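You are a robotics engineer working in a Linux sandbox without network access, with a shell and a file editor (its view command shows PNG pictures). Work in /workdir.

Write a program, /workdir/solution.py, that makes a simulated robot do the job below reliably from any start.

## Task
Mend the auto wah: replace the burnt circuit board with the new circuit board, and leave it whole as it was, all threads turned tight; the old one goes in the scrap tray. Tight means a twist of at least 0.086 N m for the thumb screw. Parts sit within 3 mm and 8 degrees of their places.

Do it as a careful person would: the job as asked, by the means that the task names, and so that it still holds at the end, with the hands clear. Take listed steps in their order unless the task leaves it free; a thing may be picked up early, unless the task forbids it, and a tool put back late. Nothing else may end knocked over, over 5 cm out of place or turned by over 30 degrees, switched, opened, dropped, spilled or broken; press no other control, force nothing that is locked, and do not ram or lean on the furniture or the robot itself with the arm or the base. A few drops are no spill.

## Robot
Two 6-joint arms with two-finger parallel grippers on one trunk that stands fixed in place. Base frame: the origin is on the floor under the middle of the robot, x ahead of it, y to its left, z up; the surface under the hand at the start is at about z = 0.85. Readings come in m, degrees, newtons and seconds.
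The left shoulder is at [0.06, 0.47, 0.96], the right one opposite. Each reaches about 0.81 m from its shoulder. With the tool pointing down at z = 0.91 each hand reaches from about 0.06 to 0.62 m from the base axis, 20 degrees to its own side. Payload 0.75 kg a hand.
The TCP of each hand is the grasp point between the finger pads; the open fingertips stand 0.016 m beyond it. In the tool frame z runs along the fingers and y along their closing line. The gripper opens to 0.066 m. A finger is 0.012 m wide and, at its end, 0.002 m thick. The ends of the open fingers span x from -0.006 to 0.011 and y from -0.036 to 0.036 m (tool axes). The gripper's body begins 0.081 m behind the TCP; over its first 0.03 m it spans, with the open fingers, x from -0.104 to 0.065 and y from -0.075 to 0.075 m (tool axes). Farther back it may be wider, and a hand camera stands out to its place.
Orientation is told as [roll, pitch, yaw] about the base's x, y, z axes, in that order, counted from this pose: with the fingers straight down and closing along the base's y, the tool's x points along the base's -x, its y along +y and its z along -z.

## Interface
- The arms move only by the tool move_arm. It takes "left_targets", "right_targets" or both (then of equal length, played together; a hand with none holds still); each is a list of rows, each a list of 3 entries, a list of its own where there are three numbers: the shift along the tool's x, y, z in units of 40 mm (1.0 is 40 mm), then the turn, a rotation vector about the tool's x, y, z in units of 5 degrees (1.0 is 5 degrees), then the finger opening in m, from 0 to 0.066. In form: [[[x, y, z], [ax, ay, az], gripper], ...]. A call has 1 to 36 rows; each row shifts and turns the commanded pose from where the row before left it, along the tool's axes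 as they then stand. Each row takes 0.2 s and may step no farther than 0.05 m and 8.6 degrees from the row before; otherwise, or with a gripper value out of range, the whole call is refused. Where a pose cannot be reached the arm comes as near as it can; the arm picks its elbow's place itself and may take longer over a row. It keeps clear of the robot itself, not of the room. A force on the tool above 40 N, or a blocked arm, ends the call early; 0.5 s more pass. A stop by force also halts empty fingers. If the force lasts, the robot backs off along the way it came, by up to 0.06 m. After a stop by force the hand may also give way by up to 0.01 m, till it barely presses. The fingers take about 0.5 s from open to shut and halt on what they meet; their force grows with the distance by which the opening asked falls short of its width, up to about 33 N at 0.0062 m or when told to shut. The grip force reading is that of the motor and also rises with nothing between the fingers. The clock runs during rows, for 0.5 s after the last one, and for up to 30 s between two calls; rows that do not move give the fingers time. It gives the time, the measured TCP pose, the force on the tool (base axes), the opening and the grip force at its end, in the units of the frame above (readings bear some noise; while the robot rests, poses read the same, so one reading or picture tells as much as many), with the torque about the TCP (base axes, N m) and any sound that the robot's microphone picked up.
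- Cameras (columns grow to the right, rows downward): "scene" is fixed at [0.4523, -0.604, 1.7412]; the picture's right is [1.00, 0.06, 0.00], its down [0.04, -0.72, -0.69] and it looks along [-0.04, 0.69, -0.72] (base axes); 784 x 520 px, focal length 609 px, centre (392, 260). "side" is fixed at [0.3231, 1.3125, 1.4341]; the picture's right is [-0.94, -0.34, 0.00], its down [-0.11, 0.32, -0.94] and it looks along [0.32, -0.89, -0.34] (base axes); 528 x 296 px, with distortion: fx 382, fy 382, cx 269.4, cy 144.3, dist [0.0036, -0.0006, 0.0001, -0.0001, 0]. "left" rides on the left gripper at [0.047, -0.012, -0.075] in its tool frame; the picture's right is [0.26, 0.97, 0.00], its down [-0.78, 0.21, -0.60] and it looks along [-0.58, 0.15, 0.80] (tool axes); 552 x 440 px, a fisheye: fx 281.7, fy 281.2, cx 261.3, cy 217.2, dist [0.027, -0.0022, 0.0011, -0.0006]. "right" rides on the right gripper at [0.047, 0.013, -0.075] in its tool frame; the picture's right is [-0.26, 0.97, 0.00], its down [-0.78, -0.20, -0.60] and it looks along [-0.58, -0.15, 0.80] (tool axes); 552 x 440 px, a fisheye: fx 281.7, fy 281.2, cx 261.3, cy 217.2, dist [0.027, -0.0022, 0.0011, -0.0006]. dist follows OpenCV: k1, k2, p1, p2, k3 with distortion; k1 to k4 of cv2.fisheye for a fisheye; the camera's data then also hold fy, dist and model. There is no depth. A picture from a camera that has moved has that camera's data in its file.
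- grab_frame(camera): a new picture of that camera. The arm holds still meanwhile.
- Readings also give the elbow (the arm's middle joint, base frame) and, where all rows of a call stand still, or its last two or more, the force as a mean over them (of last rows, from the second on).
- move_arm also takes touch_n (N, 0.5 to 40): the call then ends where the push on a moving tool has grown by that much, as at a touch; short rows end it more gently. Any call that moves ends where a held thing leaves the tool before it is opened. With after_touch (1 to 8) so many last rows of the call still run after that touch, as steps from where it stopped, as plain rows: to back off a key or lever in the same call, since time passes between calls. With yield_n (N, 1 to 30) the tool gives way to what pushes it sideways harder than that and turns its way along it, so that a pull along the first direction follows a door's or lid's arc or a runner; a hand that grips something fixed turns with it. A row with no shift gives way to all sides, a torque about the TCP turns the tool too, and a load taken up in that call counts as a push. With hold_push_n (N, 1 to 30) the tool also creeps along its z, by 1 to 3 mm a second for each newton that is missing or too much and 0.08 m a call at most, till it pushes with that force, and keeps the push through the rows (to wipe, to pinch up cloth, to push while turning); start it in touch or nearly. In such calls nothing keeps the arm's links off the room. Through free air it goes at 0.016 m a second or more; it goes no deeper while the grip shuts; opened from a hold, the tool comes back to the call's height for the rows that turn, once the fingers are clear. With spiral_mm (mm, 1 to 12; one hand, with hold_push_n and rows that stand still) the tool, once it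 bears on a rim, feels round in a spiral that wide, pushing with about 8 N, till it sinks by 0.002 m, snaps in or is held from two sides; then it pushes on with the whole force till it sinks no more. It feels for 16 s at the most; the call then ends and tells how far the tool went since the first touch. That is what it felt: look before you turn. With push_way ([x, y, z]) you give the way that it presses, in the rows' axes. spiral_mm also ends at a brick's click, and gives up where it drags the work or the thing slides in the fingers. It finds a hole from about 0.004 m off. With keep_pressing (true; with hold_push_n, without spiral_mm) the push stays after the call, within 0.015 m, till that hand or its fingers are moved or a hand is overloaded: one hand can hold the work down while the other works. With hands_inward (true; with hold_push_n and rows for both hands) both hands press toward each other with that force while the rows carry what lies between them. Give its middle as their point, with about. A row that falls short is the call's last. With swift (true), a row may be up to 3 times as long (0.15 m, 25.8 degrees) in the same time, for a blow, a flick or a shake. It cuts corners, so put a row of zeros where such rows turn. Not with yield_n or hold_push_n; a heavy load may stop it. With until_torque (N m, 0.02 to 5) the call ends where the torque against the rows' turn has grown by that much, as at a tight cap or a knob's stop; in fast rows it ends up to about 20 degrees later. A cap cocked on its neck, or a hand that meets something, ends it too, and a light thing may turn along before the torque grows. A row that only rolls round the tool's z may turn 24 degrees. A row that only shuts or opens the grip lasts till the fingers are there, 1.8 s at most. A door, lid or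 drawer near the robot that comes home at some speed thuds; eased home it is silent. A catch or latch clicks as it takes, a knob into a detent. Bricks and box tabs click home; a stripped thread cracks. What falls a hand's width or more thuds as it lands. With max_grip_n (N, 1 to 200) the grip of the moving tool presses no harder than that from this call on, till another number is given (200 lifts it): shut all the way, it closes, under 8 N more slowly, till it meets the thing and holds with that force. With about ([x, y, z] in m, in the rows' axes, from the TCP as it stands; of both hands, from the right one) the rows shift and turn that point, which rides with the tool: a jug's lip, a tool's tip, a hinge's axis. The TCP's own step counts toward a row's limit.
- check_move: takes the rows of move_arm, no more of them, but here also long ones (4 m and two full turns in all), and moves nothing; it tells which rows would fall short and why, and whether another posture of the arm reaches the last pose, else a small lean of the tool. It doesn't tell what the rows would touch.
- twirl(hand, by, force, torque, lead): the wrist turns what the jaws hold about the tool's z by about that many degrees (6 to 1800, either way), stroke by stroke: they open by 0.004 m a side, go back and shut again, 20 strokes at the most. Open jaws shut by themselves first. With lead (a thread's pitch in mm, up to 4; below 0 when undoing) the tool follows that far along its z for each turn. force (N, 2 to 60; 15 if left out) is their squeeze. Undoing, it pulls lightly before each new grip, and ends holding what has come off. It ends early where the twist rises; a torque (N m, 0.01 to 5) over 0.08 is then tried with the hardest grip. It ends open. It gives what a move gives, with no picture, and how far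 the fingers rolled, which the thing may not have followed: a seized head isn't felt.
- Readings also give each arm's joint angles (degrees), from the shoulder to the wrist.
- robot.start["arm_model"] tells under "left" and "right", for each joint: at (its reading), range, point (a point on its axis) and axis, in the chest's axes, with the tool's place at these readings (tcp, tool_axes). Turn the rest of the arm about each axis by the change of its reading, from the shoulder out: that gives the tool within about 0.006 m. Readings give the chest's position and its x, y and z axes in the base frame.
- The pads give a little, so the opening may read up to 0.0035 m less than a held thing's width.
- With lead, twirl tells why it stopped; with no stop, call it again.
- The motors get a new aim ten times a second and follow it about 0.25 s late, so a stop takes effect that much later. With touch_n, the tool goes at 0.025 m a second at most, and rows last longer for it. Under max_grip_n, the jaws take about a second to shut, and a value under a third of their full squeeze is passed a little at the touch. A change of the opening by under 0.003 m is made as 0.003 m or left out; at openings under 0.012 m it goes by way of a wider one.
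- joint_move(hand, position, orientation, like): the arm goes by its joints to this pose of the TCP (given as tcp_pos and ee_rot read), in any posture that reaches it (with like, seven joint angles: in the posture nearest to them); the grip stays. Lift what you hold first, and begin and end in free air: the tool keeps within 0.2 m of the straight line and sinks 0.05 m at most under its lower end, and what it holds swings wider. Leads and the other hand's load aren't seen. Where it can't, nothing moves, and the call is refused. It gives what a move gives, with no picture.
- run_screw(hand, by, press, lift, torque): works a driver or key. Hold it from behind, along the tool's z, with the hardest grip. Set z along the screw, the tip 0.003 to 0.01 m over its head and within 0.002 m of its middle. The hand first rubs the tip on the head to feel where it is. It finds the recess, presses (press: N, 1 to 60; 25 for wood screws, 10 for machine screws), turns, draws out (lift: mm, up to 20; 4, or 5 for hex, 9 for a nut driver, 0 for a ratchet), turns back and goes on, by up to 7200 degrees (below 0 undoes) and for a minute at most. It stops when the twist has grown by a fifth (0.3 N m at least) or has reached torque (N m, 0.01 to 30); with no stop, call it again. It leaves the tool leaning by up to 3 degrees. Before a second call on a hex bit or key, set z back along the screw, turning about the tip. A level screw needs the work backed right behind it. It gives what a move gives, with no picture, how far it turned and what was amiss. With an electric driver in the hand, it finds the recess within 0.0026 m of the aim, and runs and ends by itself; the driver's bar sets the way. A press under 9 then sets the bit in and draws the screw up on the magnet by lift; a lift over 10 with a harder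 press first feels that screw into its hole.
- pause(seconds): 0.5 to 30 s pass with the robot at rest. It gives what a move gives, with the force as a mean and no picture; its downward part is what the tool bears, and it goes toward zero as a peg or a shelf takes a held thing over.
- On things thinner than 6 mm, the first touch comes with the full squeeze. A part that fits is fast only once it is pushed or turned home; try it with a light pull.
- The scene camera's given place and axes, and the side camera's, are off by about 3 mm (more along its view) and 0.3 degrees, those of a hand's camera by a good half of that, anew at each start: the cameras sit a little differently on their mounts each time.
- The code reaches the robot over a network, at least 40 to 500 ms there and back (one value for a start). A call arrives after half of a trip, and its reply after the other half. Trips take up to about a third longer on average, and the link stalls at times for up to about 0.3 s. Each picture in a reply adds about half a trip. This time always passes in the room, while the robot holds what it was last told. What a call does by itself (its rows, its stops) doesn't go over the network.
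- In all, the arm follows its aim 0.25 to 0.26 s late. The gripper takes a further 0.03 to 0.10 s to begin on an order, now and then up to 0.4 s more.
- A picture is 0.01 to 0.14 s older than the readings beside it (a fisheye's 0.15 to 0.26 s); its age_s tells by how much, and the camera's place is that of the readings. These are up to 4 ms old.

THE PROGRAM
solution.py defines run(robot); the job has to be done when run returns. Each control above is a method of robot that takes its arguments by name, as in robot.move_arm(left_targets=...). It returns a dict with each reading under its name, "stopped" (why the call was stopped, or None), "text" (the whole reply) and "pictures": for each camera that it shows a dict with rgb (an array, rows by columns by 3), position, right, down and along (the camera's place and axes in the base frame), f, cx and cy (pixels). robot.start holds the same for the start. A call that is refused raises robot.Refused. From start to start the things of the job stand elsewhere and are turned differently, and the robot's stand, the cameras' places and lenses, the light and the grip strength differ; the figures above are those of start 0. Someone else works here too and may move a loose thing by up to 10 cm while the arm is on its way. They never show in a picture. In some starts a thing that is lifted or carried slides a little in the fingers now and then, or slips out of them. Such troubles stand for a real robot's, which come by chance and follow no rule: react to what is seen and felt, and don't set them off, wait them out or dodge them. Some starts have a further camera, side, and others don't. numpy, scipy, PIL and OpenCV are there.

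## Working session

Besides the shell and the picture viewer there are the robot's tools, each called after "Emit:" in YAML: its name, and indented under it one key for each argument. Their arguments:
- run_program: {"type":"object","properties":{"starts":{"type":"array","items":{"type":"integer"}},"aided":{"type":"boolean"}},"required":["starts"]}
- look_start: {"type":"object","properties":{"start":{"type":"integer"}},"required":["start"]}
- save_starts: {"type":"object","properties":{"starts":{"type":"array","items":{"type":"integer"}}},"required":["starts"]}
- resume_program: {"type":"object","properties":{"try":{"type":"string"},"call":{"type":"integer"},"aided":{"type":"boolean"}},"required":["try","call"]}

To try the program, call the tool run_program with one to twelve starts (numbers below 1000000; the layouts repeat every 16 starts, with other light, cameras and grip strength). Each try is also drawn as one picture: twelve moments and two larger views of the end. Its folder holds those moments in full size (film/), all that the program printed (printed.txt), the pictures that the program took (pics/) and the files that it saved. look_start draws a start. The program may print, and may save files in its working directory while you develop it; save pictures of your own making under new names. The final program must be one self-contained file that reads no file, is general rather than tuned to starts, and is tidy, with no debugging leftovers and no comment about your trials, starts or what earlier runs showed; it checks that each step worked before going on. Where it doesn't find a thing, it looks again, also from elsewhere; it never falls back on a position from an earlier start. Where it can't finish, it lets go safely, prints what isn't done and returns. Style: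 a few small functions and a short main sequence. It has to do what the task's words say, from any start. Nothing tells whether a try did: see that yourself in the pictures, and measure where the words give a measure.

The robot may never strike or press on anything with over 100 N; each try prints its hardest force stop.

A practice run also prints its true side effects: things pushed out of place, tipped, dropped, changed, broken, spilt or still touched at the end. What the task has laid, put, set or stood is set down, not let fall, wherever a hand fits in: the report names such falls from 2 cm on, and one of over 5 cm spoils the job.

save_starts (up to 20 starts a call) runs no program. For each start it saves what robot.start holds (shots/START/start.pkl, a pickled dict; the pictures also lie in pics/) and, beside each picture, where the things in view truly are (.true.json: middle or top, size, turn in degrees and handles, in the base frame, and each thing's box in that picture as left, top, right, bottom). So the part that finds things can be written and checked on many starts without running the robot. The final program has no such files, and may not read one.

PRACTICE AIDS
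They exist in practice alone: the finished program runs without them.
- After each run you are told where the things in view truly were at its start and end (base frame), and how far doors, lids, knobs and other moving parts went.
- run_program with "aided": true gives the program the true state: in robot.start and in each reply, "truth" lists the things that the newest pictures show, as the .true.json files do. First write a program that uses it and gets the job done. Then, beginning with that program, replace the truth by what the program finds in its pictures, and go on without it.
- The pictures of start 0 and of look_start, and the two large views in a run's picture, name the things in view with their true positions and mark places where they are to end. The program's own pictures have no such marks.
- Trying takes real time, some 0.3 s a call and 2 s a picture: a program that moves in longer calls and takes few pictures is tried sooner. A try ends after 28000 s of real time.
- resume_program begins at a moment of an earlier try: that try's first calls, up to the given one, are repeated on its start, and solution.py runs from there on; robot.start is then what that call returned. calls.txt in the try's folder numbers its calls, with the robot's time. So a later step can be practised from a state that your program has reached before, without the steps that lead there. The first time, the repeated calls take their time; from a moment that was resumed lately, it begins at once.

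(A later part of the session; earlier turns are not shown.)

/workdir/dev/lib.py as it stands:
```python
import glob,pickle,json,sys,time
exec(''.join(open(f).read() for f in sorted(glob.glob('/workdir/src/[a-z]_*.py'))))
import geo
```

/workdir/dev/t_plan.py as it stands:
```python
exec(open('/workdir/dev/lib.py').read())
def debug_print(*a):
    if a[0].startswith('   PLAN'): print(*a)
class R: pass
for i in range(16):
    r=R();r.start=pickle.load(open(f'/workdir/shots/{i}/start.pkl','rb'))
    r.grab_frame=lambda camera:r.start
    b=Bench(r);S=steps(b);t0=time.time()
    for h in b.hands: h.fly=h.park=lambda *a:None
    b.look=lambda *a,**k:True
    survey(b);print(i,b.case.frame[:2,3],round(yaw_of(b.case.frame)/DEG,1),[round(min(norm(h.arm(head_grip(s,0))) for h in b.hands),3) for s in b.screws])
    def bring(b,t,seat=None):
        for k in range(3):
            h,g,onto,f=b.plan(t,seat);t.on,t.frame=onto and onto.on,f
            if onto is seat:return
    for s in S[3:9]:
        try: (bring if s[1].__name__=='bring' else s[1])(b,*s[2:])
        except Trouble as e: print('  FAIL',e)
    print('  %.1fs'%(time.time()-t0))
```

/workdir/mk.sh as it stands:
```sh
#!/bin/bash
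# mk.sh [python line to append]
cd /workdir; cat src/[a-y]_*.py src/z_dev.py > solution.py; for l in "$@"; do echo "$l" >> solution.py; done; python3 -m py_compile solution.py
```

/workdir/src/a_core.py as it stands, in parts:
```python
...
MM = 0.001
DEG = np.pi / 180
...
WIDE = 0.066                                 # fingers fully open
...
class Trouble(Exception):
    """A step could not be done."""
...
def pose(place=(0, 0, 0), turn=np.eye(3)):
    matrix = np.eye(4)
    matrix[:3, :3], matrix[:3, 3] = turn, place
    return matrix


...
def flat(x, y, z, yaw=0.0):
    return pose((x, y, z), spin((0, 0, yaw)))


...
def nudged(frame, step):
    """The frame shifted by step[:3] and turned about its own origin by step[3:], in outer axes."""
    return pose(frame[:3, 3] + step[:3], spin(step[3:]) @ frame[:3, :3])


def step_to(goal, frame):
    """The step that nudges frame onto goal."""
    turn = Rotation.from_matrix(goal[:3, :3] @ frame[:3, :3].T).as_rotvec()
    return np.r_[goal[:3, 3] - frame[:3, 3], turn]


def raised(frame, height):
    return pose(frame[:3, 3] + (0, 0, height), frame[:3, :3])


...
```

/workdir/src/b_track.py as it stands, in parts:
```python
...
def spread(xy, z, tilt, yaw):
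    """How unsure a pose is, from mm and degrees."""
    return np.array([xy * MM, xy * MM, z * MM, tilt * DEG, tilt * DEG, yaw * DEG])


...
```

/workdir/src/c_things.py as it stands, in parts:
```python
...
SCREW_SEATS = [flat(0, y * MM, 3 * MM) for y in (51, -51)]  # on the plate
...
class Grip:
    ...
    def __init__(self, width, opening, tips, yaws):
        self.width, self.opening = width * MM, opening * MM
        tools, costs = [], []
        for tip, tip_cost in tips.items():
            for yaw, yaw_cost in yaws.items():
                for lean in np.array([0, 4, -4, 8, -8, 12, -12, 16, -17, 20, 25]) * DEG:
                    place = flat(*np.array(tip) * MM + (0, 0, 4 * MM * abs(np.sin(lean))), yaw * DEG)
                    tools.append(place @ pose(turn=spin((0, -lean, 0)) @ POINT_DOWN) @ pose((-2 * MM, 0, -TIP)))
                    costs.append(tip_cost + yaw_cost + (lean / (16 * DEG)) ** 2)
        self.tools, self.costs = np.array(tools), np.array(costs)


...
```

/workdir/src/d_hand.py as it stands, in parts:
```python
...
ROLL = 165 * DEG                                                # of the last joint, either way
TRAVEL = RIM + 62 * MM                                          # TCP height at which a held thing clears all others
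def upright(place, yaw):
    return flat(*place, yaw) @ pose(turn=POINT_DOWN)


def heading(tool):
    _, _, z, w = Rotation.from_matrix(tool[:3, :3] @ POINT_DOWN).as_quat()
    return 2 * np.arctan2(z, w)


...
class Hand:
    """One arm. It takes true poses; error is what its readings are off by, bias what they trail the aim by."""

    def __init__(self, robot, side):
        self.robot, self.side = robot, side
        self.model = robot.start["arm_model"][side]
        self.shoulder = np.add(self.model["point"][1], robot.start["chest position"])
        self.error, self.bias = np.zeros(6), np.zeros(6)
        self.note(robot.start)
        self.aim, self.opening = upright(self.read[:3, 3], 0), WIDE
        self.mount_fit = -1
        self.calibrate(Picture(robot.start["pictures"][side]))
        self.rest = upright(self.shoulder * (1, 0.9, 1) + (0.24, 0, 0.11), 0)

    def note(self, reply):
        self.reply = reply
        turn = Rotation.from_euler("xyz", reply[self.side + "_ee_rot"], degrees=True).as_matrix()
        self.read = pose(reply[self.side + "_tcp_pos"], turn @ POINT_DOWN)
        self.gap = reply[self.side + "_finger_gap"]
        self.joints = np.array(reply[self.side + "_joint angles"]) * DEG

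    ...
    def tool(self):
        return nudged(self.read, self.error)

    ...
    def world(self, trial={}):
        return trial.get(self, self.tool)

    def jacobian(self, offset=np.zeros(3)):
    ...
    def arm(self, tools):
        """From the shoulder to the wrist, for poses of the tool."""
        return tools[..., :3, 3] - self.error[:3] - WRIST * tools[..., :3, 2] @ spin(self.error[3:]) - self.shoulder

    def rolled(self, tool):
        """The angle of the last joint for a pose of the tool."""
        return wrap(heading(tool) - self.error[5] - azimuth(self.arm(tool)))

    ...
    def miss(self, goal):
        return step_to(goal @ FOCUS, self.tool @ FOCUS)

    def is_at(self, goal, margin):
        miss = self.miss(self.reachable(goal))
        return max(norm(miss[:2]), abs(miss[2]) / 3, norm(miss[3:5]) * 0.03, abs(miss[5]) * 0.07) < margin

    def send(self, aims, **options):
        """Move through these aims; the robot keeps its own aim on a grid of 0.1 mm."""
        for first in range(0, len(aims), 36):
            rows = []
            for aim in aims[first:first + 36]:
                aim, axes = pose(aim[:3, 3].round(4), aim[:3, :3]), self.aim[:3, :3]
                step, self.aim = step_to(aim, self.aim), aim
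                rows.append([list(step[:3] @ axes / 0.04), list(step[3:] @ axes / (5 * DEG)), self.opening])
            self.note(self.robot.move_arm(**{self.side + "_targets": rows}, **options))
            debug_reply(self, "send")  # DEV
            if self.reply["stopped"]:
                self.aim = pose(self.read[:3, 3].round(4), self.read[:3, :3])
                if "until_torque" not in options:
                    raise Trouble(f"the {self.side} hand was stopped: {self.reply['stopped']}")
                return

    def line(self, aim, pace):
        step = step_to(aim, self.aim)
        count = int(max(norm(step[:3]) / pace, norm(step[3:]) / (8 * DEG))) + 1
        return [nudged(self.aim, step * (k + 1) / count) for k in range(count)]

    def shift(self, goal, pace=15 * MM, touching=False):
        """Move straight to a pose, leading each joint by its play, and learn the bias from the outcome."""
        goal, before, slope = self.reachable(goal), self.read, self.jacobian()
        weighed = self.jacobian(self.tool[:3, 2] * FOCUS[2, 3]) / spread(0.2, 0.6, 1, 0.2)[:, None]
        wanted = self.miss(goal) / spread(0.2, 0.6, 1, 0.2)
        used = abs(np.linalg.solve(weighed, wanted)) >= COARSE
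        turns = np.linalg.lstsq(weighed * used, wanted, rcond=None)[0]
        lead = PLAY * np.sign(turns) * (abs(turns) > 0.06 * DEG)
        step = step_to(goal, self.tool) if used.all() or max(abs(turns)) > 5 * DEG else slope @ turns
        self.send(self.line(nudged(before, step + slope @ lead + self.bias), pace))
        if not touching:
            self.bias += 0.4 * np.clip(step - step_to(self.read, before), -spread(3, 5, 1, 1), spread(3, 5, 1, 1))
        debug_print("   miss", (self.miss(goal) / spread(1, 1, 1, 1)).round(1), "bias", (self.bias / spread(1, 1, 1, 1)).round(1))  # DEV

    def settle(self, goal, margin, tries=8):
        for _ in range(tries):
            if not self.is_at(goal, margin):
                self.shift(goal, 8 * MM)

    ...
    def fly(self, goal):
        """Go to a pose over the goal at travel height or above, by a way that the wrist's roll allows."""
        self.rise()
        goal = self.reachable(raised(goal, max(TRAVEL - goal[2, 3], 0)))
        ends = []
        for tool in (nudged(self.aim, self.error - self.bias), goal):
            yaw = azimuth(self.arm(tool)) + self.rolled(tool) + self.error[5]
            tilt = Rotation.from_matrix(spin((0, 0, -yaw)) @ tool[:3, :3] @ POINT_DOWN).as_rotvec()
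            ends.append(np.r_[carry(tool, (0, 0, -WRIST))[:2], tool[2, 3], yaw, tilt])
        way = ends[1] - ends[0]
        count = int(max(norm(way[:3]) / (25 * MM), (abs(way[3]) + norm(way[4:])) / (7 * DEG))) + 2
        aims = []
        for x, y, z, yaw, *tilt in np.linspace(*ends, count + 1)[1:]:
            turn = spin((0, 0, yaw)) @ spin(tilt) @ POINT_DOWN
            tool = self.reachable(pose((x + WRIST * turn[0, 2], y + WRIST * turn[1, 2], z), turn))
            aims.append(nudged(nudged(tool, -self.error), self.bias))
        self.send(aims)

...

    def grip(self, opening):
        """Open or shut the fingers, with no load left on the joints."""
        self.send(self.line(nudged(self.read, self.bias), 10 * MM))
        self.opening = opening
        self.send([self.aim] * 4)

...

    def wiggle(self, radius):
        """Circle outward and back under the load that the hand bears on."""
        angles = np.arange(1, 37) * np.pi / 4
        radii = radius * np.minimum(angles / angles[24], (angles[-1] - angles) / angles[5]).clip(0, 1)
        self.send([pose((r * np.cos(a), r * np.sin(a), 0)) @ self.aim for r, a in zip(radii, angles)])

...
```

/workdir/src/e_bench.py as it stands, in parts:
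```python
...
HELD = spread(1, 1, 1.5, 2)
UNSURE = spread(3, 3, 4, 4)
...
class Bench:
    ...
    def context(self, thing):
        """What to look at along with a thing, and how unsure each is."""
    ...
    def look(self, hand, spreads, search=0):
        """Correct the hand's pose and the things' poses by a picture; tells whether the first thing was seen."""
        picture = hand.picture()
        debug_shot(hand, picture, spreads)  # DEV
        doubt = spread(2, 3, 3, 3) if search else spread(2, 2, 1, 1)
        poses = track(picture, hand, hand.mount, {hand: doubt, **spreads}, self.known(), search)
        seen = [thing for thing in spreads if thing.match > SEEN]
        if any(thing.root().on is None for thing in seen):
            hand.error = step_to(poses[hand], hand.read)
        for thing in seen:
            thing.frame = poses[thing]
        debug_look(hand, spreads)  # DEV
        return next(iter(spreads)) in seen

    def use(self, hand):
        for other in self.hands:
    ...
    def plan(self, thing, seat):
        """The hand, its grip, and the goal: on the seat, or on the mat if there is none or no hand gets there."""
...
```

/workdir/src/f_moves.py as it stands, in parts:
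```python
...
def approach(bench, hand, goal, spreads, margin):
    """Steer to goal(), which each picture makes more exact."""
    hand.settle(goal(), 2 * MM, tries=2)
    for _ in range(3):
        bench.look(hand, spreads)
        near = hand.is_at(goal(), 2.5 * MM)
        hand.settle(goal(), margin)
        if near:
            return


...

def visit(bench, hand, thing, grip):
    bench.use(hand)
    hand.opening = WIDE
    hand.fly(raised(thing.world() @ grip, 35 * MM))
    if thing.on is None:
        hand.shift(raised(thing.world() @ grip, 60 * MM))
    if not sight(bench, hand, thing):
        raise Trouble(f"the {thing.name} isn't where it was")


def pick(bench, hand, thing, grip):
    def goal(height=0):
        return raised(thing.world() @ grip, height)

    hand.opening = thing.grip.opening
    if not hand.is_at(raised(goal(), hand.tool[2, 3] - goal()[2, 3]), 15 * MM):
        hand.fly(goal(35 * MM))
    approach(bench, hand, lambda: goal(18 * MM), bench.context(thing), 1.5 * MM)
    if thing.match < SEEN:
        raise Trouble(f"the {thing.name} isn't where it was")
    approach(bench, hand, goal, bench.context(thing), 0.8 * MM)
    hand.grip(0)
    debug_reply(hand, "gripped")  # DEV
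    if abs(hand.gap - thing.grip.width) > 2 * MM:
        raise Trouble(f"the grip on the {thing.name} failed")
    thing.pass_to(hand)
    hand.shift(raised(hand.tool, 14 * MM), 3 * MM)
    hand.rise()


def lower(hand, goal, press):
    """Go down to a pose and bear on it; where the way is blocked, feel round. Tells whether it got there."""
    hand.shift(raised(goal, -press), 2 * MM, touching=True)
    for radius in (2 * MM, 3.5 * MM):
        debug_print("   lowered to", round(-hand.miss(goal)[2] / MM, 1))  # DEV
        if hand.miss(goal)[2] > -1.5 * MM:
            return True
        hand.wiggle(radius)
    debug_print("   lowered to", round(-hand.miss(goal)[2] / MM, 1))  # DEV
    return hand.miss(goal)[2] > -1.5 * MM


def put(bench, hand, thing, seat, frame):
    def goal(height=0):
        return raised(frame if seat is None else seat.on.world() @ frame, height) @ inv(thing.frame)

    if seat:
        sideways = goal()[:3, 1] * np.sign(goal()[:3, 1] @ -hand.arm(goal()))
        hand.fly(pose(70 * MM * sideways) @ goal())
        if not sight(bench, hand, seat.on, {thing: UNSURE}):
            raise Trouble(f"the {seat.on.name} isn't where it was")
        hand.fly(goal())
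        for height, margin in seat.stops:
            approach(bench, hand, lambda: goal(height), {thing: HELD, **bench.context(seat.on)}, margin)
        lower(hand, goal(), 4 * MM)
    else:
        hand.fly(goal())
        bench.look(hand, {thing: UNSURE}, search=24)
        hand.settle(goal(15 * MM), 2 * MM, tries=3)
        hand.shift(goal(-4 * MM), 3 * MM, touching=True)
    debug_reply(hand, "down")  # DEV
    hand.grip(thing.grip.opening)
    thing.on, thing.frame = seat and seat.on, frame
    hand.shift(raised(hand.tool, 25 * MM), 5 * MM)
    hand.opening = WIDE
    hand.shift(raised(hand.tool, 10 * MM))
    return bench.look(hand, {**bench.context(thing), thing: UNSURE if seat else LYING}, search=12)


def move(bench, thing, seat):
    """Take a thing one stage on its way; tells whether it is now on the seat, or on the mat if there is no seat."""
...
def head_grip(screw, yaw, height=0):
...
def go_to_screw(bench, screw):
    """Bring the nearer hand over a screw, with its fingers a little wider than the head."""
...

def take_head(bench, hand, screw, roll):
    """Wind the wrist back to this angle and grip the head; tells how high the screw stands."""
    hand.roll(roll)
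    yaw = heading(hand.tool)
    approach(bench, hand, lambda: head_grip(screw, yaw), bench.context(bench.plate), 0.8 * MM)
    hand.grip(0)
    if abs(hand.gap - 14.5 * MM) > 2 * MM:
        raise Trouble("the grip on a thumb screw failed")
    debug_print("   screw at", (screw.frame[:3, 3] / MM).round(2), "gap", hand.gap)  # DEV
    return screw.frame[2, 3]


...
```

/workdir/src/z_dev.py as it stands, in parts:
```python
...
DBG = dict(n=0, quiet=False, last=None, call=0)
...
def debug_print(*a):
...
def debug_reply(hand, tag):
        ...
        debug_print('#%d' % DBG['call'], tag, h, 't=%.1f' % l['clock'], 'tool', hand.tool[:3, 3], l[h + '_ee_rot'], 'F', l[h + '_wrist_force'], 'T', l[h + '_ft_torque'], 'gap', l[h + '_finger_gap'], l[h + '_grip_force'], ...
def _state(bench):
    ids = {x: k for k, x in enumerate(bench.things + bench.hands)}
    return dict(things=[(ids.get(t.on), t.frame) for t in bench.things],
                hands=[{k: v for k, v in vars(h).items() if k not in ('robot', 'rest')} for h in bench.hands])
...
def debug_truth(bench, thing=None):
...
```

View /workdir/dev/c.png

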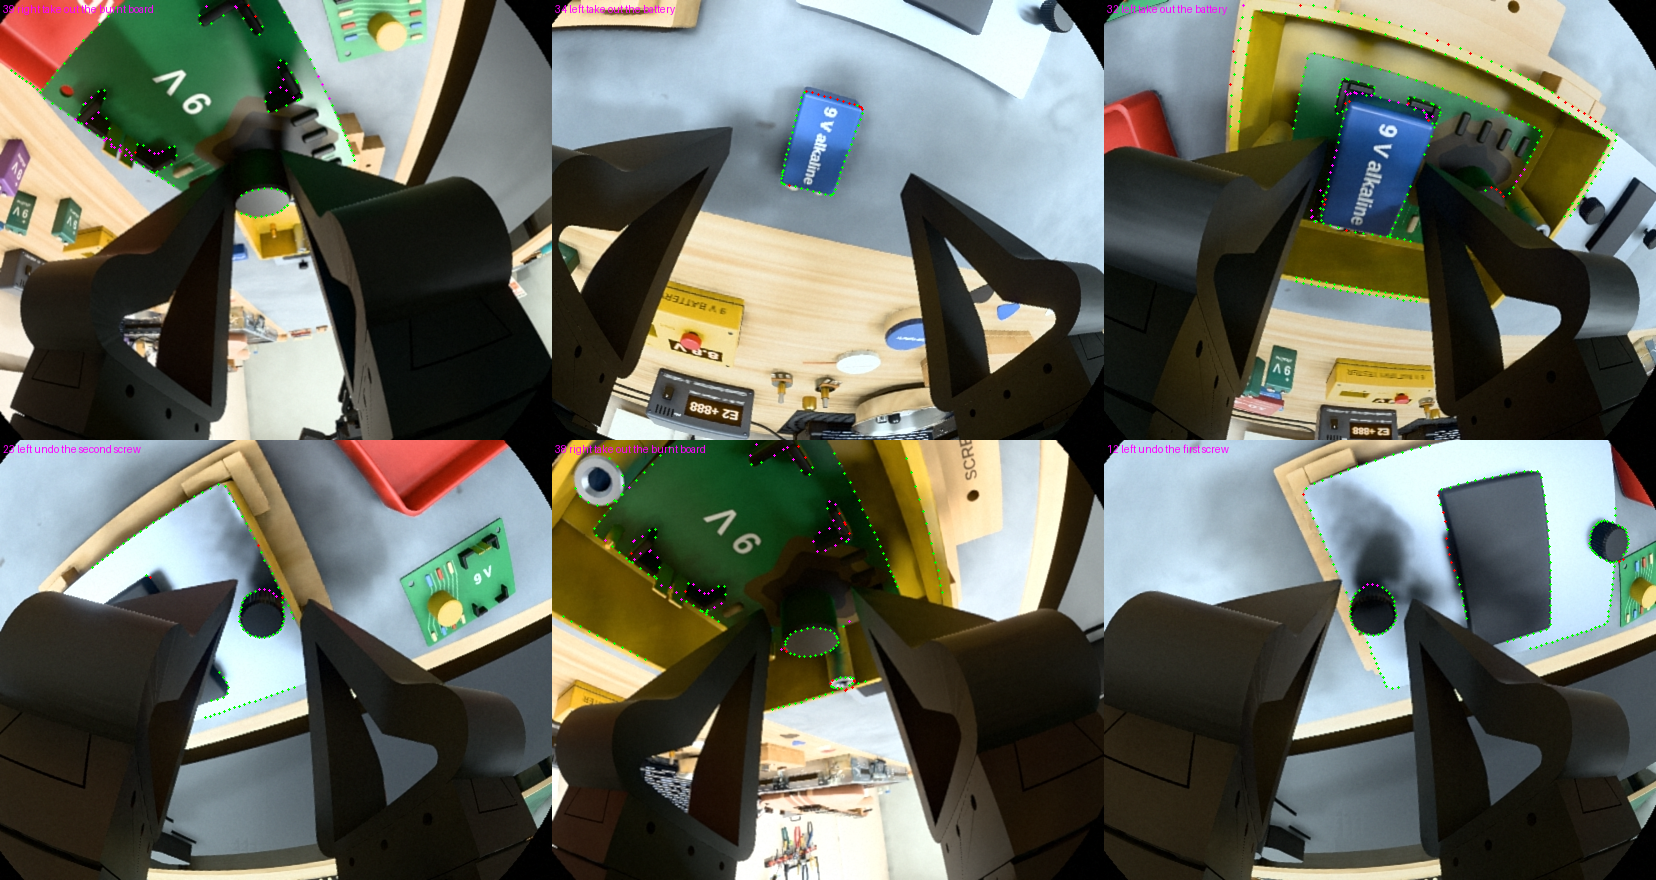

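```bash
cd /workdir && python3 - <<'E'
s=open('src/d_hand.py').read()
s=s.replace('''    """One arm. It takes true poses; error is what its readings are off by, bias what they trail the aim by."""''','''    """One arm. It takes true poses; error is what its readings are off by, sag what they trail the aim by."""''')
s=s.replace('''        self.aim, self.opening = upright(self.read[:3, 3], 0), WIDE
''','''        self.aim, self.opening = upright(nudged(self.read, self.sag(self.read))[:3, 3].round(4), 0), WIDE
''')
s=s.replace('''    def rolled(self''','''    def sag(self, tool):
        """The arm's weight bends it the more the farther it reaches; bias is the part that was learnt."""
        x, y, _ = tool[:3, 3] - self.shoulder
        return self.bias + (0, 0, 20 * MM * (x * x + y * y), 2.2 * DEG * y, -2.2 * DEG * x, 0)

    def rolled(self''')
a=s.index('    def send(');b=s.index('    def line(')
s=s[:a]+'''    def send(self, aims, **options):
        """Move through these aims, which the robot keeps on a grid of 0.1 mm; a number sets the fingers."""
        for first in range(0, len(aims), 36):
            rows = []
            for aim in aims[first:first + 36]:
                if np.isscalar(aim):
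                    aim, self.opening = self.aim, aim
                aim, axes = pose(aim[:3, 3].round(4), aim[:3, :3]), self.aim[:3, :3]
                step, self.aim = step_to(aim, self.aim), aim
                rows.append([list(step[:3] @ axes / 0.04), list(step[3:] @ axes / (5 * DEG)), self.opening])
            self.note(self.robot.move_arm(**{self.side + "_targets": rows}, **options))
            debug_reply(self, "send")  # DEV
            if self.reply["stopped"]:
                self.aim = pose(self.read[:3, 3].round(4), self.read[:3, :3])
                if "until_torque" not in options:
                    raise Trouble(f"the {self.side} hand was stopped: {self.reply['stopped']}")
                return

'''+s[b:]
s=s.replace('''        self.send(self.line(nudged(before, step + slope @ lead + self.bias), pace))
        if not touching:
            self.bias += 0.4 * np.clip(step - step_to(self.read, before), -spread(3, 5, 1, 1), spread(3, 5, 1, 1))
        debug_print("   miss", (self.miss(goal) / spread(1, 1, 1, 1)).round(1), "bias", (self.bias / spread(1, 1, 1, 1)).round(1))  # DEV
''','''        self.send(self.line(nudged(before, step + slope @ lead + self.sag(goal)), pace))
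        if not touching:
            short = (step - step_to(self.read, before)).clip(-spread(4, 6, 1.2, 1.2), spread(4, 6, 1.2, 1.2))
            self.bias += short * (0.25 + 0.5 * abs(short) / spread(4, 6, 1.2, 1.2))
        debug_miss(self, goal, before, turns, slope, touching)  # DEV
''')
s=s.replace("for tool in (nudged(self.aim, self.error - self.bias), goal):","for tool in (nudged(self.aim, self.error - self.sag(self.aim)), goal):")
s=s.replace("aims.append(nudged(nudged(tool, -self.error), self.bias))","aims.append(nudged(tool, self.sag(tool) - self.error))")
a=s.index('    def grip(');b=s.index('    def wiggle(')
s=s[:a]+'''    def grip(self, opening, roll=None):
        """Take the load off the joints and set the fingers; then, if asked, turn the last joint to an angle."""
        aims = self.line(nudged(self.read, self.sag(self.read)), 10 * MM)
        self.send(aims + [opening, opening] + ([] if roll is None else self.rolls(aims[-1], roll)))

    def rolls(self, aim, angle, pace=23 * DEG):
        turn = self.rolled(self.tool) - angle
        count = int(abs(turn) / pace) + 1
        return [aim @ flat(0, 0, 0, turn * (k + 1) / count) for k in range(count)]

'''+s[b:]
open('src/d_hand.py','w').write(s)

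s=open('src/e_bench.py').read()
s=s.replace("doubt = spread(2, 3, 3, 3) if search else spread(2, 2, 1, 1)","doubt = UNSURE if not hand.error.any() else spread(3, 2, 0.5, 2) if search else spread(1.5, 1.5, 0.25, 0.5)")
open('src/e_bench.py','w').write(s)

s=open('src/f_moves.py').read()
s=s.replace('''def visit(bench, hand, thing, grip):
    bench.use(hand)
    hand.opening = WIDE
    hand.fly(raised(thing.world() @ grip, 35 * MM))
    if thing.on is None:
        hand.shift(raised(thing.world() @ grip, 60 * MM))
''','''def drawn_back(tool, sideways=0):
    """The pose from which the camera sees at travel height what it would see from tool."""
    return tool @ pose((0, sideways, (TRAVEL - tool[2, 3]) / tool[2, 2]))


def visit(bench, hand, thing, grip):
    bench.use(hand)
    hand.opening = WIDE
    hand.fly(drawn_back(thing.world() @ grip))
''')
s=s.replace('''    if not hand.is_at(raised(goal(), hand.tool[2, 3] - goal()[2, 3]), 15 * MM):
        hand.fly(goal(35 * MM))
''','''    if not hand.is_at(drawn_back(goal()), 15 * MM):
        hand.fly(drawn_back(goal()))
    hand.shift(goal(35 * MM))
''')
a=s.index('def lower(');b=s.index('def put(')
s=s[:a]+'''def lower(hand, goal, press, slack):
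    """Go down to a pose and bear on it; where the way is blocked, feel round. Tells whether it got there."""
    hand.shift(raised(goal, -press), 2.5 * MM, touching=True)
    for radius in (2 * MM, 3.5 * MM):
        debug_print("   lowered to", (-hand.miss(goal) / U).round(1))  # DEV
        if hand.miss(goal)[2] > -slack:
            return True
        hand.wiggle(radius)
    debug_print("   lowered to", (-hand.miss(goal) / U).round(1))  # DEV
    return hand.miss(goal)[2] > -slack


'''+s[b:]
s=s.replace('''        sideways = goal()[:3, 1] * np.sign(goal()[:3, 1] @ -hand.arm(goal()))
        hand.fly(pose(70 * MM * sideways) @ goal())
''','''        hand.fly(drawn_back(goal(), 0.12 * np.sign(goal()[:3, 1] @ -hand.arm(goal()))))
''')
s=s.replace('''        for height, margin in seat.stops:
            approach(bench, hand, lambda: goal(height), {thing: HELD, **bench.context(seat.on)}, margin)
        lower(hand, goal(), 4 * MM)
''','''        for height, margin in seat.stops:
            lower(hand, goal(height), 0, 6 * MM)
            approach(bench, hand, lambda: goal(height), {thing: HELD, **bench.context(seat.on)}, margin)
        lower(hand, goal(), 4 * MM, 1.5 * MM)
        bench.look(hand, {thing: HELD, **bench.context(seat.on)})  # DEV
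        debug_truth(bench)  # DEV
''')
a=s.index('def take_head(')
s=s[:a]+'''def aim_at_head(bench, hand, screw, roll):
    """Open the fingers, wind the wrist back to this angle and centre it on the head; tells how high that stands."""
    hand.grip(26 * MM, roll)
    yaw = heading(hand.tool)
    approach(bench, hand, lambda: head_grip(screw, yaw), bench.context(bench.plate), 1.1 * MM)
    debug_print("   screw at", (screw.frame[:3, 3] / MM).round(2))  # DEV
    return screw.frame[2, 3] - SCREW_SEATS[0][2, 3]


def take_head(hand, roll=None):
    hand.grip(0, roll)
    if abs(hand.gap - 14.5 * MM) > 2 * MM:
        raise Trouble("the grip on a thumb screw failed")


def undo(bench, screw):
    """Turn a screw back until it is out of its thread."""
    hand = go_to_screw(bench, screw)
    for stroke in range(16):
        height = aim_at_head(bench, hand, screw, -ROLL)
        take_head(hand, ROLL)
        if stroke >= 7 and height > 3 * MM:
            return hand.grip(26 * MM)
    raise Trouble("a thumb screw doesn't come loose")


def tighten(bench, screw):
    hand = go_to_screw(bench, screw)
    for _ in range(12):
        height = aim_at_head(bench, hand, screw, ROLL)
        take_head(hand)
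        hand.shift(raised(hand.tool, -1.5 * MM), touching=True)
        hand.send(hand.rolls(hand.aim, -ROLL, 23 * DEG if height > 2 * MM else 9.5 * DEG), until_torque=0.15)
        debug_reply(hand, "turned")  # DEV
        debug_truth(bench)  # DEV
        if hand.reply["stopped"]:
            hand.grip(26 * MM)
            debug_reply(hand, "opened")  # DEV
            return
    raise Trouble("a thumb screw doesn't get tight")
'''
s=s.replace("    hand.settle(goal(), 2 * MM, tries=2)\n","    hand.settle(goal(), 2.5 * MM, tries=2)\n")
open('src/f_moves.py','w').write(s)

s=open('src/z_dev.py').read()
s=s.replace('def _state(','''def debug_miss(hand, goal, before, turns, slope, touching):
    debug_print('   miss', (hand.miss(goal) / U).round(1), 'bias', (hand.bias / U).round(1), 'touch' if touching else '')
    with open('moves.pkl', 'ab') as f:
        pickle.dump(dict(side=hand.side, call=DBG['call'], before=before, read=hand.read, aim=hand.aim, turns=turns, slope=slope, slope2=hand.jacobian(), touching=touching,
                         bias=hand.bias.copy(), miss=hand.miss(goal), joints=hand.joints, shoulder=hand.shoulder, F=hand.reply[hand.side + '_wrist_force']), f)
def _state(''')
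open('src/z_dev.py','w').write(s)
E
sed -i 's/(lean \/ (16 \* DEG)) \*\* 2/(lean \/ (13 * DEG)) ** 2/' src/c_things.py
(cd dev; python3 t_plan.py | grep -v "battery\|plate\|s$" | cut -c1-110); ./mk.sh
```

```text
0 [0.3603 0.0686] -0.0 [np.float64(0.492), np.float64(0.569)]
   PLAN burnt board right yaw 75 lean 20 to scrap tray [0.    0.    0.004] 0 cost 3.78
   PLAN burnt board right yaw 75 lean 20 to scrap tray [0.    0.    0.004] 0 cost 3.78
Traceback (most recent call last):
  File "/workdir/dev/t_plan.py", line 17, in <module>
    try: (bring if s[1].__name__=='bring' else s[1])(b,*s[2:])
         ~~~~~~~~~~~~~~~~~~~~~~~~~~~~~~~~~~~~~~~~~~~^^^^^^^^^^
  File "<string>", line 883, in move
  File "<string>", line 819, in pick
  File "<string>", line 590, in shift
  File "<string>", line 568, in send
AttributeError: 'R' object has no attribute 'move_arm'
```

```bash
cd /workdir && python3 - <<'E'
s=open('dev/t_plan.py').read()
s=s.replace('''    def bring(b,t,seat=None):
        for k in range(3):
            h,g,onto,f=b.plan(t,seat);t.on,t.frame=onto and onto.on,f
            if onto is seat:return
    for s in S[3:9]:
        try: (bring if s[1].__name__=='bring' else s[1])(b,*s[2:])
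''','''    for s in S[3:10]:
        try: s[1](b,*s[2:])
''').replace('class R: pass','''def move(b,t,seat):
    h,g,onto,f=b.plan(t,seat);t.on,t.frame=onto and onto.on,f
    return onto is seat
class R: pass''').replace("[round(min(","[round(float(min(").replace("for h in b.hands),3)","for h in b.hands)),3)")
open('dev/t_plan.py','w').write(s)
E
(cd dev; python3 t_plan.py | grep -v "PLAN battery\|plate\|s$" | cut -c1-110)
```

```text
0 [0.3603 0.0686] -0.0 [0.492, 0.569]
   PLAN burnt board right yaw 75 lean 20 to scrap tray [0.    0.    0.004] 0 cost 3.78
   PLAN new board right yaw 90 lean 0 to None [ 0.2853 -0.0714  0.85  ] 0 cost 3.11
   PLAN new board left yaw 90 lean -4 to case [ 0.     0.    -0.024] 0 cost 0.09
1 [0.413  0.1234] -0.1 [0.491, 0.558]
   PLAN burnt board left yaw 90 lean 0 to None [0.518  0.3734 0.85  ] 0 cost 11.64
   PLAN new board left yaw 60 lean -17 to case [ 0.     0.    -0.024] 0 cost 2.30
   PLAN burnt board left yaw 90 lean 0 to None [ 0.338  -0.0316  0.85  ] 0 cost 2.82
   PLAN burnt board right yaw 90 lean -4 to scrap tray [0.    0.    0.004] 165 cost 0.31
2 [0.3578 0.1091] 0.3 [0.462, 0.536]
   PLAN burnt board left yaw 90 lean 0 to None [0.4628 0.3591 0.85  ] 0 cost 11.64
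   PLAN new board right yaw 90 lean 0 to None [ 0.3128 -0.0309  0.85  ] 90 cost 2.51
   PLAN new board left yaw 90 lean 0 to case [ 0.     0.    -0.024] 0 cost 0.00
   PLAN burnt board left yaw 90 lean 0 to None [ 0.3128 -0.0459  0.85  ] 0 cost 2.43
   PLAN burnt board right yaw 90 lean 0 to scrap tray [0.    0.    0.004] 90 cost 0.00
3 [0.3676 0.0669] -0.1 [0.497, 0.574]
   PLAN burnt board right yaw 75 lean 25 to scrap tray [0.    0.    0.004] 0 cost 3.95
   PLAN new board left yaw 75 lean -12 to case [ 0.     0.    -0.024] 0 cost 0.97
4 [0.4135 0.1156] 0.1 [0.496, 0.564]
   PLAN burnt board left yaw 90 lean 0 to None [0.5185 0.3656 0.85  ] 0 cost 11.64
   PLAN new board left yaw 105 lean -8 to case [ 0.     0.    -0.024] 0 cost 0.68
   PLAN burnt board left yaw 90 lean -4 to None [ 0.3535 -0.0394  0.85  ] 0 cost 3.02
   PLAN burnt board right yaw 105 lean -4 to scrap tray [0.    0.    0.004] 90 cost 0.48
5 [0.4141 0.0213] 0.2 [0.559, 0.59]
   PLAN burnt board right yaw 75 lean 20 to scrap tray [0.    0.    0.004] 0 cost 2.94
   PLAN new board right yaw 90 lean 20 to case [ 0.     0.    -0.024] 0 cost 3.62
6 [ 0.3583 -0.0323] 0.2 [0.567, 0.517]
   PLAN burnt board right yaw 90 lean 4 to scrap tray [0.    0.    0.004] 0 cost 0.09
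   PLAN new board right yaw 90 lean 8 to case [ 0.     0.    -0.024] 0 cost 0.38
7 [0.358  0.0771] -0.3 [0.484, 0.561]
   PLAN burnt board left yaw 90 lean -4 to None [ 0.298  -0.0629  0.85  ] 0 cost 2.80
   PLAN new board right yaw 75 lean 25 to case [ 0.     0.    -0.024] 0 cost 4.12
   PLAN burnt board right yaw 90 lean 0 to scrap tray [0.    0.    0.004] 0 cost 0.00
8 [0.3655 0.1116] -0.1 [0.466, 0.538]
   PLAN burnt board left yaw 105 lean -17 to scrap tray [0.    0.    0.004] -165 cost 2.45
   PLAN new board left yaw 90 lean -4 to case [ 0.     0.    -0.024] 0 cost 0.30
9 [0.3573 0.1634] -0.1 [0.427, 0.495]
   PLAN burnt board left yaw 90 lean -8 to scrap tray [0.    0.    0.004] -165 cost 0.45
   PLAN new board left yaw 90 lean 0 to case [ 0.     0.    -0.024] 0 cost 0.00
10 [0.416  0.0197] 0.1 [0.561, 0.59]
   PLAN burnt board right yaw 75 lean 20 to scrap tray [0.    0.    0.004] 0 cost 2.95
   PLAN new board right yaw 75 lean 20 to case [ 0.     0.    -0.024] 0 cost 2.95
11 [0.4135 0.1589] 0.3 [0.47, 0.534]
   PLAN burnt board left yaw 90 lean -8 to scrap tray [0.    0.    0.004] -15 cost 0.39
   PLAN new board right yaw 90 lean 0 to None [ 0.3385 -0.0261  0.85  ] 0 cost 2.73
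   PLAN new board left yaw 90 lean 0 to case [ 0.     0.    -0.024] 0 cost 0.00
12 [0.4158 0.1601] -0.0 [0.472, 0.534]
   PLAN burnt board left yaw 90 lean -17 to scrap tray [0.    0.    0.004] 15 cost 3.20
   PLAN new board left yaw 90 lean 0 to case [ 0.     0.    -0.024] 0 cost 0.00
13 [ 0.411  -0.0421] -0.5 [0.604, 0.542]
   PLAN burnt board right yaw 75 lean 8 to scrap tray [0.    0.    0.004] 0 cost 0.57
   PLAN new board right yaw 75 lean 8 to case [ 0.     0.    -0.024] 0 cost 0.57
14 [0.4126 0.1188] -0.0 [0.493, 0.561]
   PLAN burnt board left yaw 105 lean -17 to None [ 0.3526 -0.1262  0.85  ] 30 cost 6.36
   PLAN new board left yaw 105 lean 8 to case [ 0.     0.    -0.024] 0 cost 0.96
   PLAN burnt board right yaw 90 lean -4 to scrap tray [0.    0.    0.004] 0 cost 0.25
15 [0.4078 0.0686] 0.1 [0.522, 0.595]
   PLAN burnt board right yaw 60 lean 25 to scrap tray [0.    0.    0.004] 0 cost 5.72
   PLAN new board left yaw 105 lean -12 to case [ 0.     0.    -0.024] 0 cost 1.03
```

Emit:
run_program:
  starts: [3,1,6,9]
  aided: true

```text
start 3: the program ran to its end; ended at 598 s after 390 calls; force stops 0; side effects: none; picture: runs/017_start3/film.png
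truly, at the start (base frame, m): new circuit board middle [0.289, -0.105, 0.859], turned -79.0 degrees; back plate middle [0.36, 0.07, 0.912], turned -90.0 degrees; thumb screw middle [0.36, 0.121, 0.91], turned -90.0 degrees; thumb screw middle [0.36, 0.019, 0.91], turned -90.0 degrees; wah scrap top [0.434, -0.112, 0.854], turned -72.0 degrees; wah pedal case middle [0.36, 0.07, 0.883], turned -90.0 degrees; scrap tray middle [0.434, -0.112, 0.864], turned -72.0 degrees; nine-volt battery middle [0.585, -0.065, 0.874], turned -117.0 degrees; test button middle [0.614, 0.162, 0.887], slid to -0.0 (shut 0.0, open 0.004); nine-volt battery middle [0.6, 0.03, 0.874], turned -98.0 degrees; battery tester middle [0.63, 0.14, 0.865], turned -90.0 degrees; tip tinner tin lid middle [0.59, 0.33, 0.865], turned -90.0 degrees; nine-volt battery middle [0.645, -0.005, 0.874], turned -56.0 degrees
truly, at the end (base frame, m): new circuit board middle [0.359, 0.071, 0.893], turned -90.0 degrees; blue battery middle [0.356, 0.054, 0.897], turned -91.0 degrees; back plate middle [0.359, 0.246, 0.857], turned -91.0 degrees; thumb screw middle [0.36, 0.297, 0.861], turned 22.0 degrees; thumb screw middle [0.359, 0.195, 0.861], turned 22.0 degrees; burnt circuit board middle [0.437, -0.104, 0.863], turned -72.0 degrees; wah scrap top [0.434, -0.111, 0.854], turned -72.0 degrees; guitar pick middle [0.546, 0.377, 0.851], turned 21.0 degrees; guitar pick middle [0.562, 0.43, 0.851], turned -16.0 degrees; tip tinner tin lid middle [0.59, 0.33, 0.865], turned -90.0 degrees; tip tinner tin middle [0.59, 0.33, 0.857], turned -90.0 degrees; old tone pot middle [0.624, 0.42, 0.875], turned -90.0 degrees; jack socket middle [0.626, 0.48, 0.883], turned -90.0 degrees; soldering jig middle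 [0.63, 0.45, 0.865], turned -90.0 degrees; wah pedal case middle [0.359, 0.071, 0.883], turned -90.0 degrees; scrap tray middle [0.434, -0.111, 0.864], turned -72.0 degrees
truly, parts that move: test button slides from 0 (shut) to 4 (open) mm: -0 at the start, -0 to -0 on the way, -0 at the end
Stopped, as the battery isn't where it was. Not done: put the battery back, put the back plate on, tighten the first screw, tighten the second screw.

start 1: the program ran to its end; ended at 933 s after 672 calls; force stops 0; side effects: none; picture: runs/017_start1/film.png
truly, at the start (base frame, m): new circuit board middle [0.356, -0.087, 0.859], turned -4.0 degrees; back plate middle [0.41, 0.12, 0.912], turned -90.0 degrees; thumb screw middle [0.41, 0.171, 0.91], turned -90.0 degrees; thumb screw middle [0.41, 0.069, 0.91], turned -90.0 degrees; wah scrap top [0.502, -0.07, 0.854], turned -92.0 degrees; wah pedal case middle [0.41, 0.12, 0.883], turned -90.0 degrees; scrap tray middle [0.502, -0.07, 0.864], turned -92.0 degrees; test button middle [0.664, 0.212, 0.887], slid to -0.0 (shut 0.0, open 0.004); nine-volt battery middle [0.65, 0.08, 0.874], turned -98.0 degrees; nine-volt battery middle [0.635, -0.015, 0.874], turned -117.0 degrees; battery tester middle [0.68, 0.19, 0.865], turned -90.0 degrees; guitar pick middle [0.596, 0.427, 0.851], turned 21.0 degrees; tip tinner tin lid middle [0.64, 0.38, 0.865], turned -90.0 degrees
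truly, at the end (base frame, m): new circuit board middle [0.41, 0.119, 0.893], turned -90.0 degrees; back plate middle [0.411, 0.119, 0.912], turned -90.0 degrees; thumb screw middle [0.411, 0.17, 0.91], turned -7.0 degrees; thumb screw middle [0.411, 0.068, 0.91], turned -15.0 degrees; burnt circuit board middle [0.504, -0.071, 0.863], turned 72.0 degrees; wah scrap top [0.502, -0.07, 0.854], turned -92.0 degrees; guitar pick middle [0.596, 0.427, 0.851], turned 21.0 degrees; wah pedal case middle [0.411, 0.119, 0.883], turned -90.0 degrees; guitar pick middle [0.612, 0.48, 0.851], turned -16.0 degrees; tip tinner tin lid middle [0.64, 0.38, 0.865], turned -90.0 degrees; tip tinner tin middle [0.64, 0.38, 0.857], turned -90.0 degrees; old tone pot middle [0.674, 0.47, 0.875], turned -90.0 degrees; soldering jig middle [0.68, 0.5, 0.865], turned -90.0 degrees; jack socket middle [0.677, 0.53, 0.883], turned -90.0 degrees
truly, parts that move: test button slides from 0 (shut) to 4 (open) mm: -0 at the start, -0 to -0 on the way, -0 at the end

start 6: the program ran to its end; ended at 427 s after 217 calls; force stops 0; side effects: wah board is still touched; picture: runs/017_start6/film.png
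truly, at the start (base frame, m): new circuit board middle [0.285, -0.26, 0.859], turned 69.0 degrees; back plate middle [0.36, -0.03, 0.912], turned -90.0 degrees; thumb screw middle [0.36, 0.021, 0.91], turned -90.0 degrees; thumb screw middle [0.36, -0.081, 0.91], turned -90.0 degrees; wah scrap top [0.455, -0.208, 0.854], turned -90.0 degrees; wah pedal case middle [0.36, -0.03, 0.883], turned -90.0 degrees; scrap tray middle [0.455, -0.208, 0.864], turned -90.0 degrees; nine-volt battery middle [0.585, -0.165, 0.874], turned -117.0 degrees; spare pickup middle [0.619, -0.268, 0.859], turned -70.0 degrees; test button middle [0.614, 0.062, 0.887], slid to -0.0 (shut 0.0, open 0.004); nine-volt battery middle [0.6, -0.07, 0.874], turned -98.0 degrees; nine-volt battery middle [0.645, -0.105, 0.874], turned -56.0 degrees; guitar pick middle [0.546, 0.277, 0.851], turned 21.0 degrees; tip tinner tin lid middle [0.59, 0.23, 0.865], turned -90.0 degrees; battery tester middle [0.63, 0.04, 0.865], turned -90.0 degrees; tip tinner tin middle [0.59, 0.23, 0.857], turned -90.0 degrees
truly, at the end (base frame, m): new circuit board middle [0.273, -0.422, 1.057], turned 175.0 degrees; blue battery middle [0.344, -0.173, 0.858], turned -89.0 degrees; back plate middle [0.36, 0.143, 0.857], turned -91.0 degrees; thumb screw middle [0.361, 0.197, 0.86], turned 19.0 degrees; thumb screw middle [0.358, 0.095, 0.86], turned 33.0 degrees; burnt circuit board middle [0.458, -0.206, 0.863], turned 91.0 degrees; wah scrap top [0.456, -0.208, 0.854], turned -90.0 degrees; scrap tray middle [0.456, -0.208, 0.864], turned -90.0 degrees; guitar pick middle [0.562, 0.33, 0.851], turned -16.0 degrees; guitar pick middle [0.546, 0.277, 0.851], turned 21.0 degrees; jack socket middle [0.626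, 0.38, 0.883], turned -90.0 degrees; old tone pot middle [0.624, 0.32, 0.875], turned -90.0 degrees; soldering jig middle [0.63, 0.35, 0.865], turned -90.0 degrees; tip tinner tin lid middle [0.59, 0.23, 0.865], turned -90.0 degrees; tip tinner tin middle [0.59, 0.23, 0.857], turned -90.0 degrees; spare pickup middle [0.619, -0.268, 0.859], turned -70.0 degrees
truly, parts that move: test button slides from 0 (shut) to 4 (open) mm: -0 at the start, -0 to -0 on the way, -0 at the end
Stopped, as the case isn't where it was. Not done: fit the new board, put the burnt board in the scrap tray, put the battery back, put the back plate on, tighten the first screw, tighten the second screw.

start 9: the program ran to its end; ended at 445 s after 223 calls; force stops 0; side effects: wah board is still touched; picture: runs/017_start9/film.png
truly, at the start (base frame, m): new circuit board middle [0.284, -0.008, 0.859], turned -92.0 degrees; back plate middle [0.36, 0.17, 0.912], turned -90.0 degrees; thumb screw middle [0.36, 0.221, 0.91], turned -90.0 degrees; thumb screw middle [0.36, 0.119, 0.91], turned -90.0 degrees; wah scrap top [0.422, -0.024, 0.854], turned -95.0 degrees; wah pedal case middle [0.36, 0.17, 0.883], turned -90.0 degrees; scrap tray middle [0.422, -0.024, 0.864], turned -95.0 degrees; test button middle [0.614, 0.262, 0.887], slid to -0.0 (shut 0.0, open 0.004); nine-volt battery middle [0.585, 0.035, 0.874], turned -117.0 degrees; nine-volt battery middle [0.6, 0.13, 0.874], turned -98.0 degrees; battery tester middle [0.63, 0.24, 0.865], turned -90.0 degrees; tip tinner tin lid middle [0.59, 0.43, 0.865], turned -90.0 degrees; tip tinner tin middle [0.59, 0.43, 0.857], turned -90.0 degrees; guitar pick middle [0.546, 0.477, 0.851], turned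 21.0 degrees; nine-volt battery middle [0.645, 0.095, 0.874], turned -56.0 degrees; spare pickup middle [0.619, -0.068, 0.859], turned -70.0 degrees
truly, at the end (base frame, m): new circuit board middle [0.261, 0.411, 1.057], turned 174.0 degrees; blue battery middle [0.467, 0.317, 0.858], turned -89.0 degrees; back plate middle [0.365, 0.344, 0.857], turned -88.0 degrees; burnt circuit board middle [0.43, -0.021, 0.863], turned -79.0 degrees; wah scrap top [0.422, -0.024, 0.854], turned -95.0 degrees; wah pedal case middle [0.359, 0.171, 0.883], turned -90.0 degrees; guitar pick middle [0.546, 0.477, 0.851], turned 21.0 degrees; tip tinner tin lid middle [0.59, 0.43, 0.865], turned -90.0 degrees; tip tinner tin middle [0.59, 0.43, 0.857], turned -90.0 degrees; guitar pick middle [0.562, 0.53, 0.851], turned -16.0 degrees; test button middle [0.614, 0.262, 0.887], slid to -0.0 (shut 0.0, open 0.004); old tone pot middle [0.624, 0.52, 0.875], turned -90.0 degrees; soldering jig middle [0.63, 0.55, 0.865], turned -90.0 degrees; jack socket middle [0.626, 0.58, 0.883], turned -90.0 degrees; battery tester middle [0.63, 0.24, 0.865], turned -90.0 degrees; desoldering wick middle [0.669, 0.399, 0.854], turned -75.0 degrees
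truly, parts that move: test button slides from 0 (shut) to 4 (open) mm: -0 at the start, -0 to -0 on the way, -0 at the end
Stopped, as the case isn't where it was. Not done: fit the new board, put the burnt board in the scrap tray, put the battery back, put the back plate on, tighten the first screw, tighten the second screw.
```

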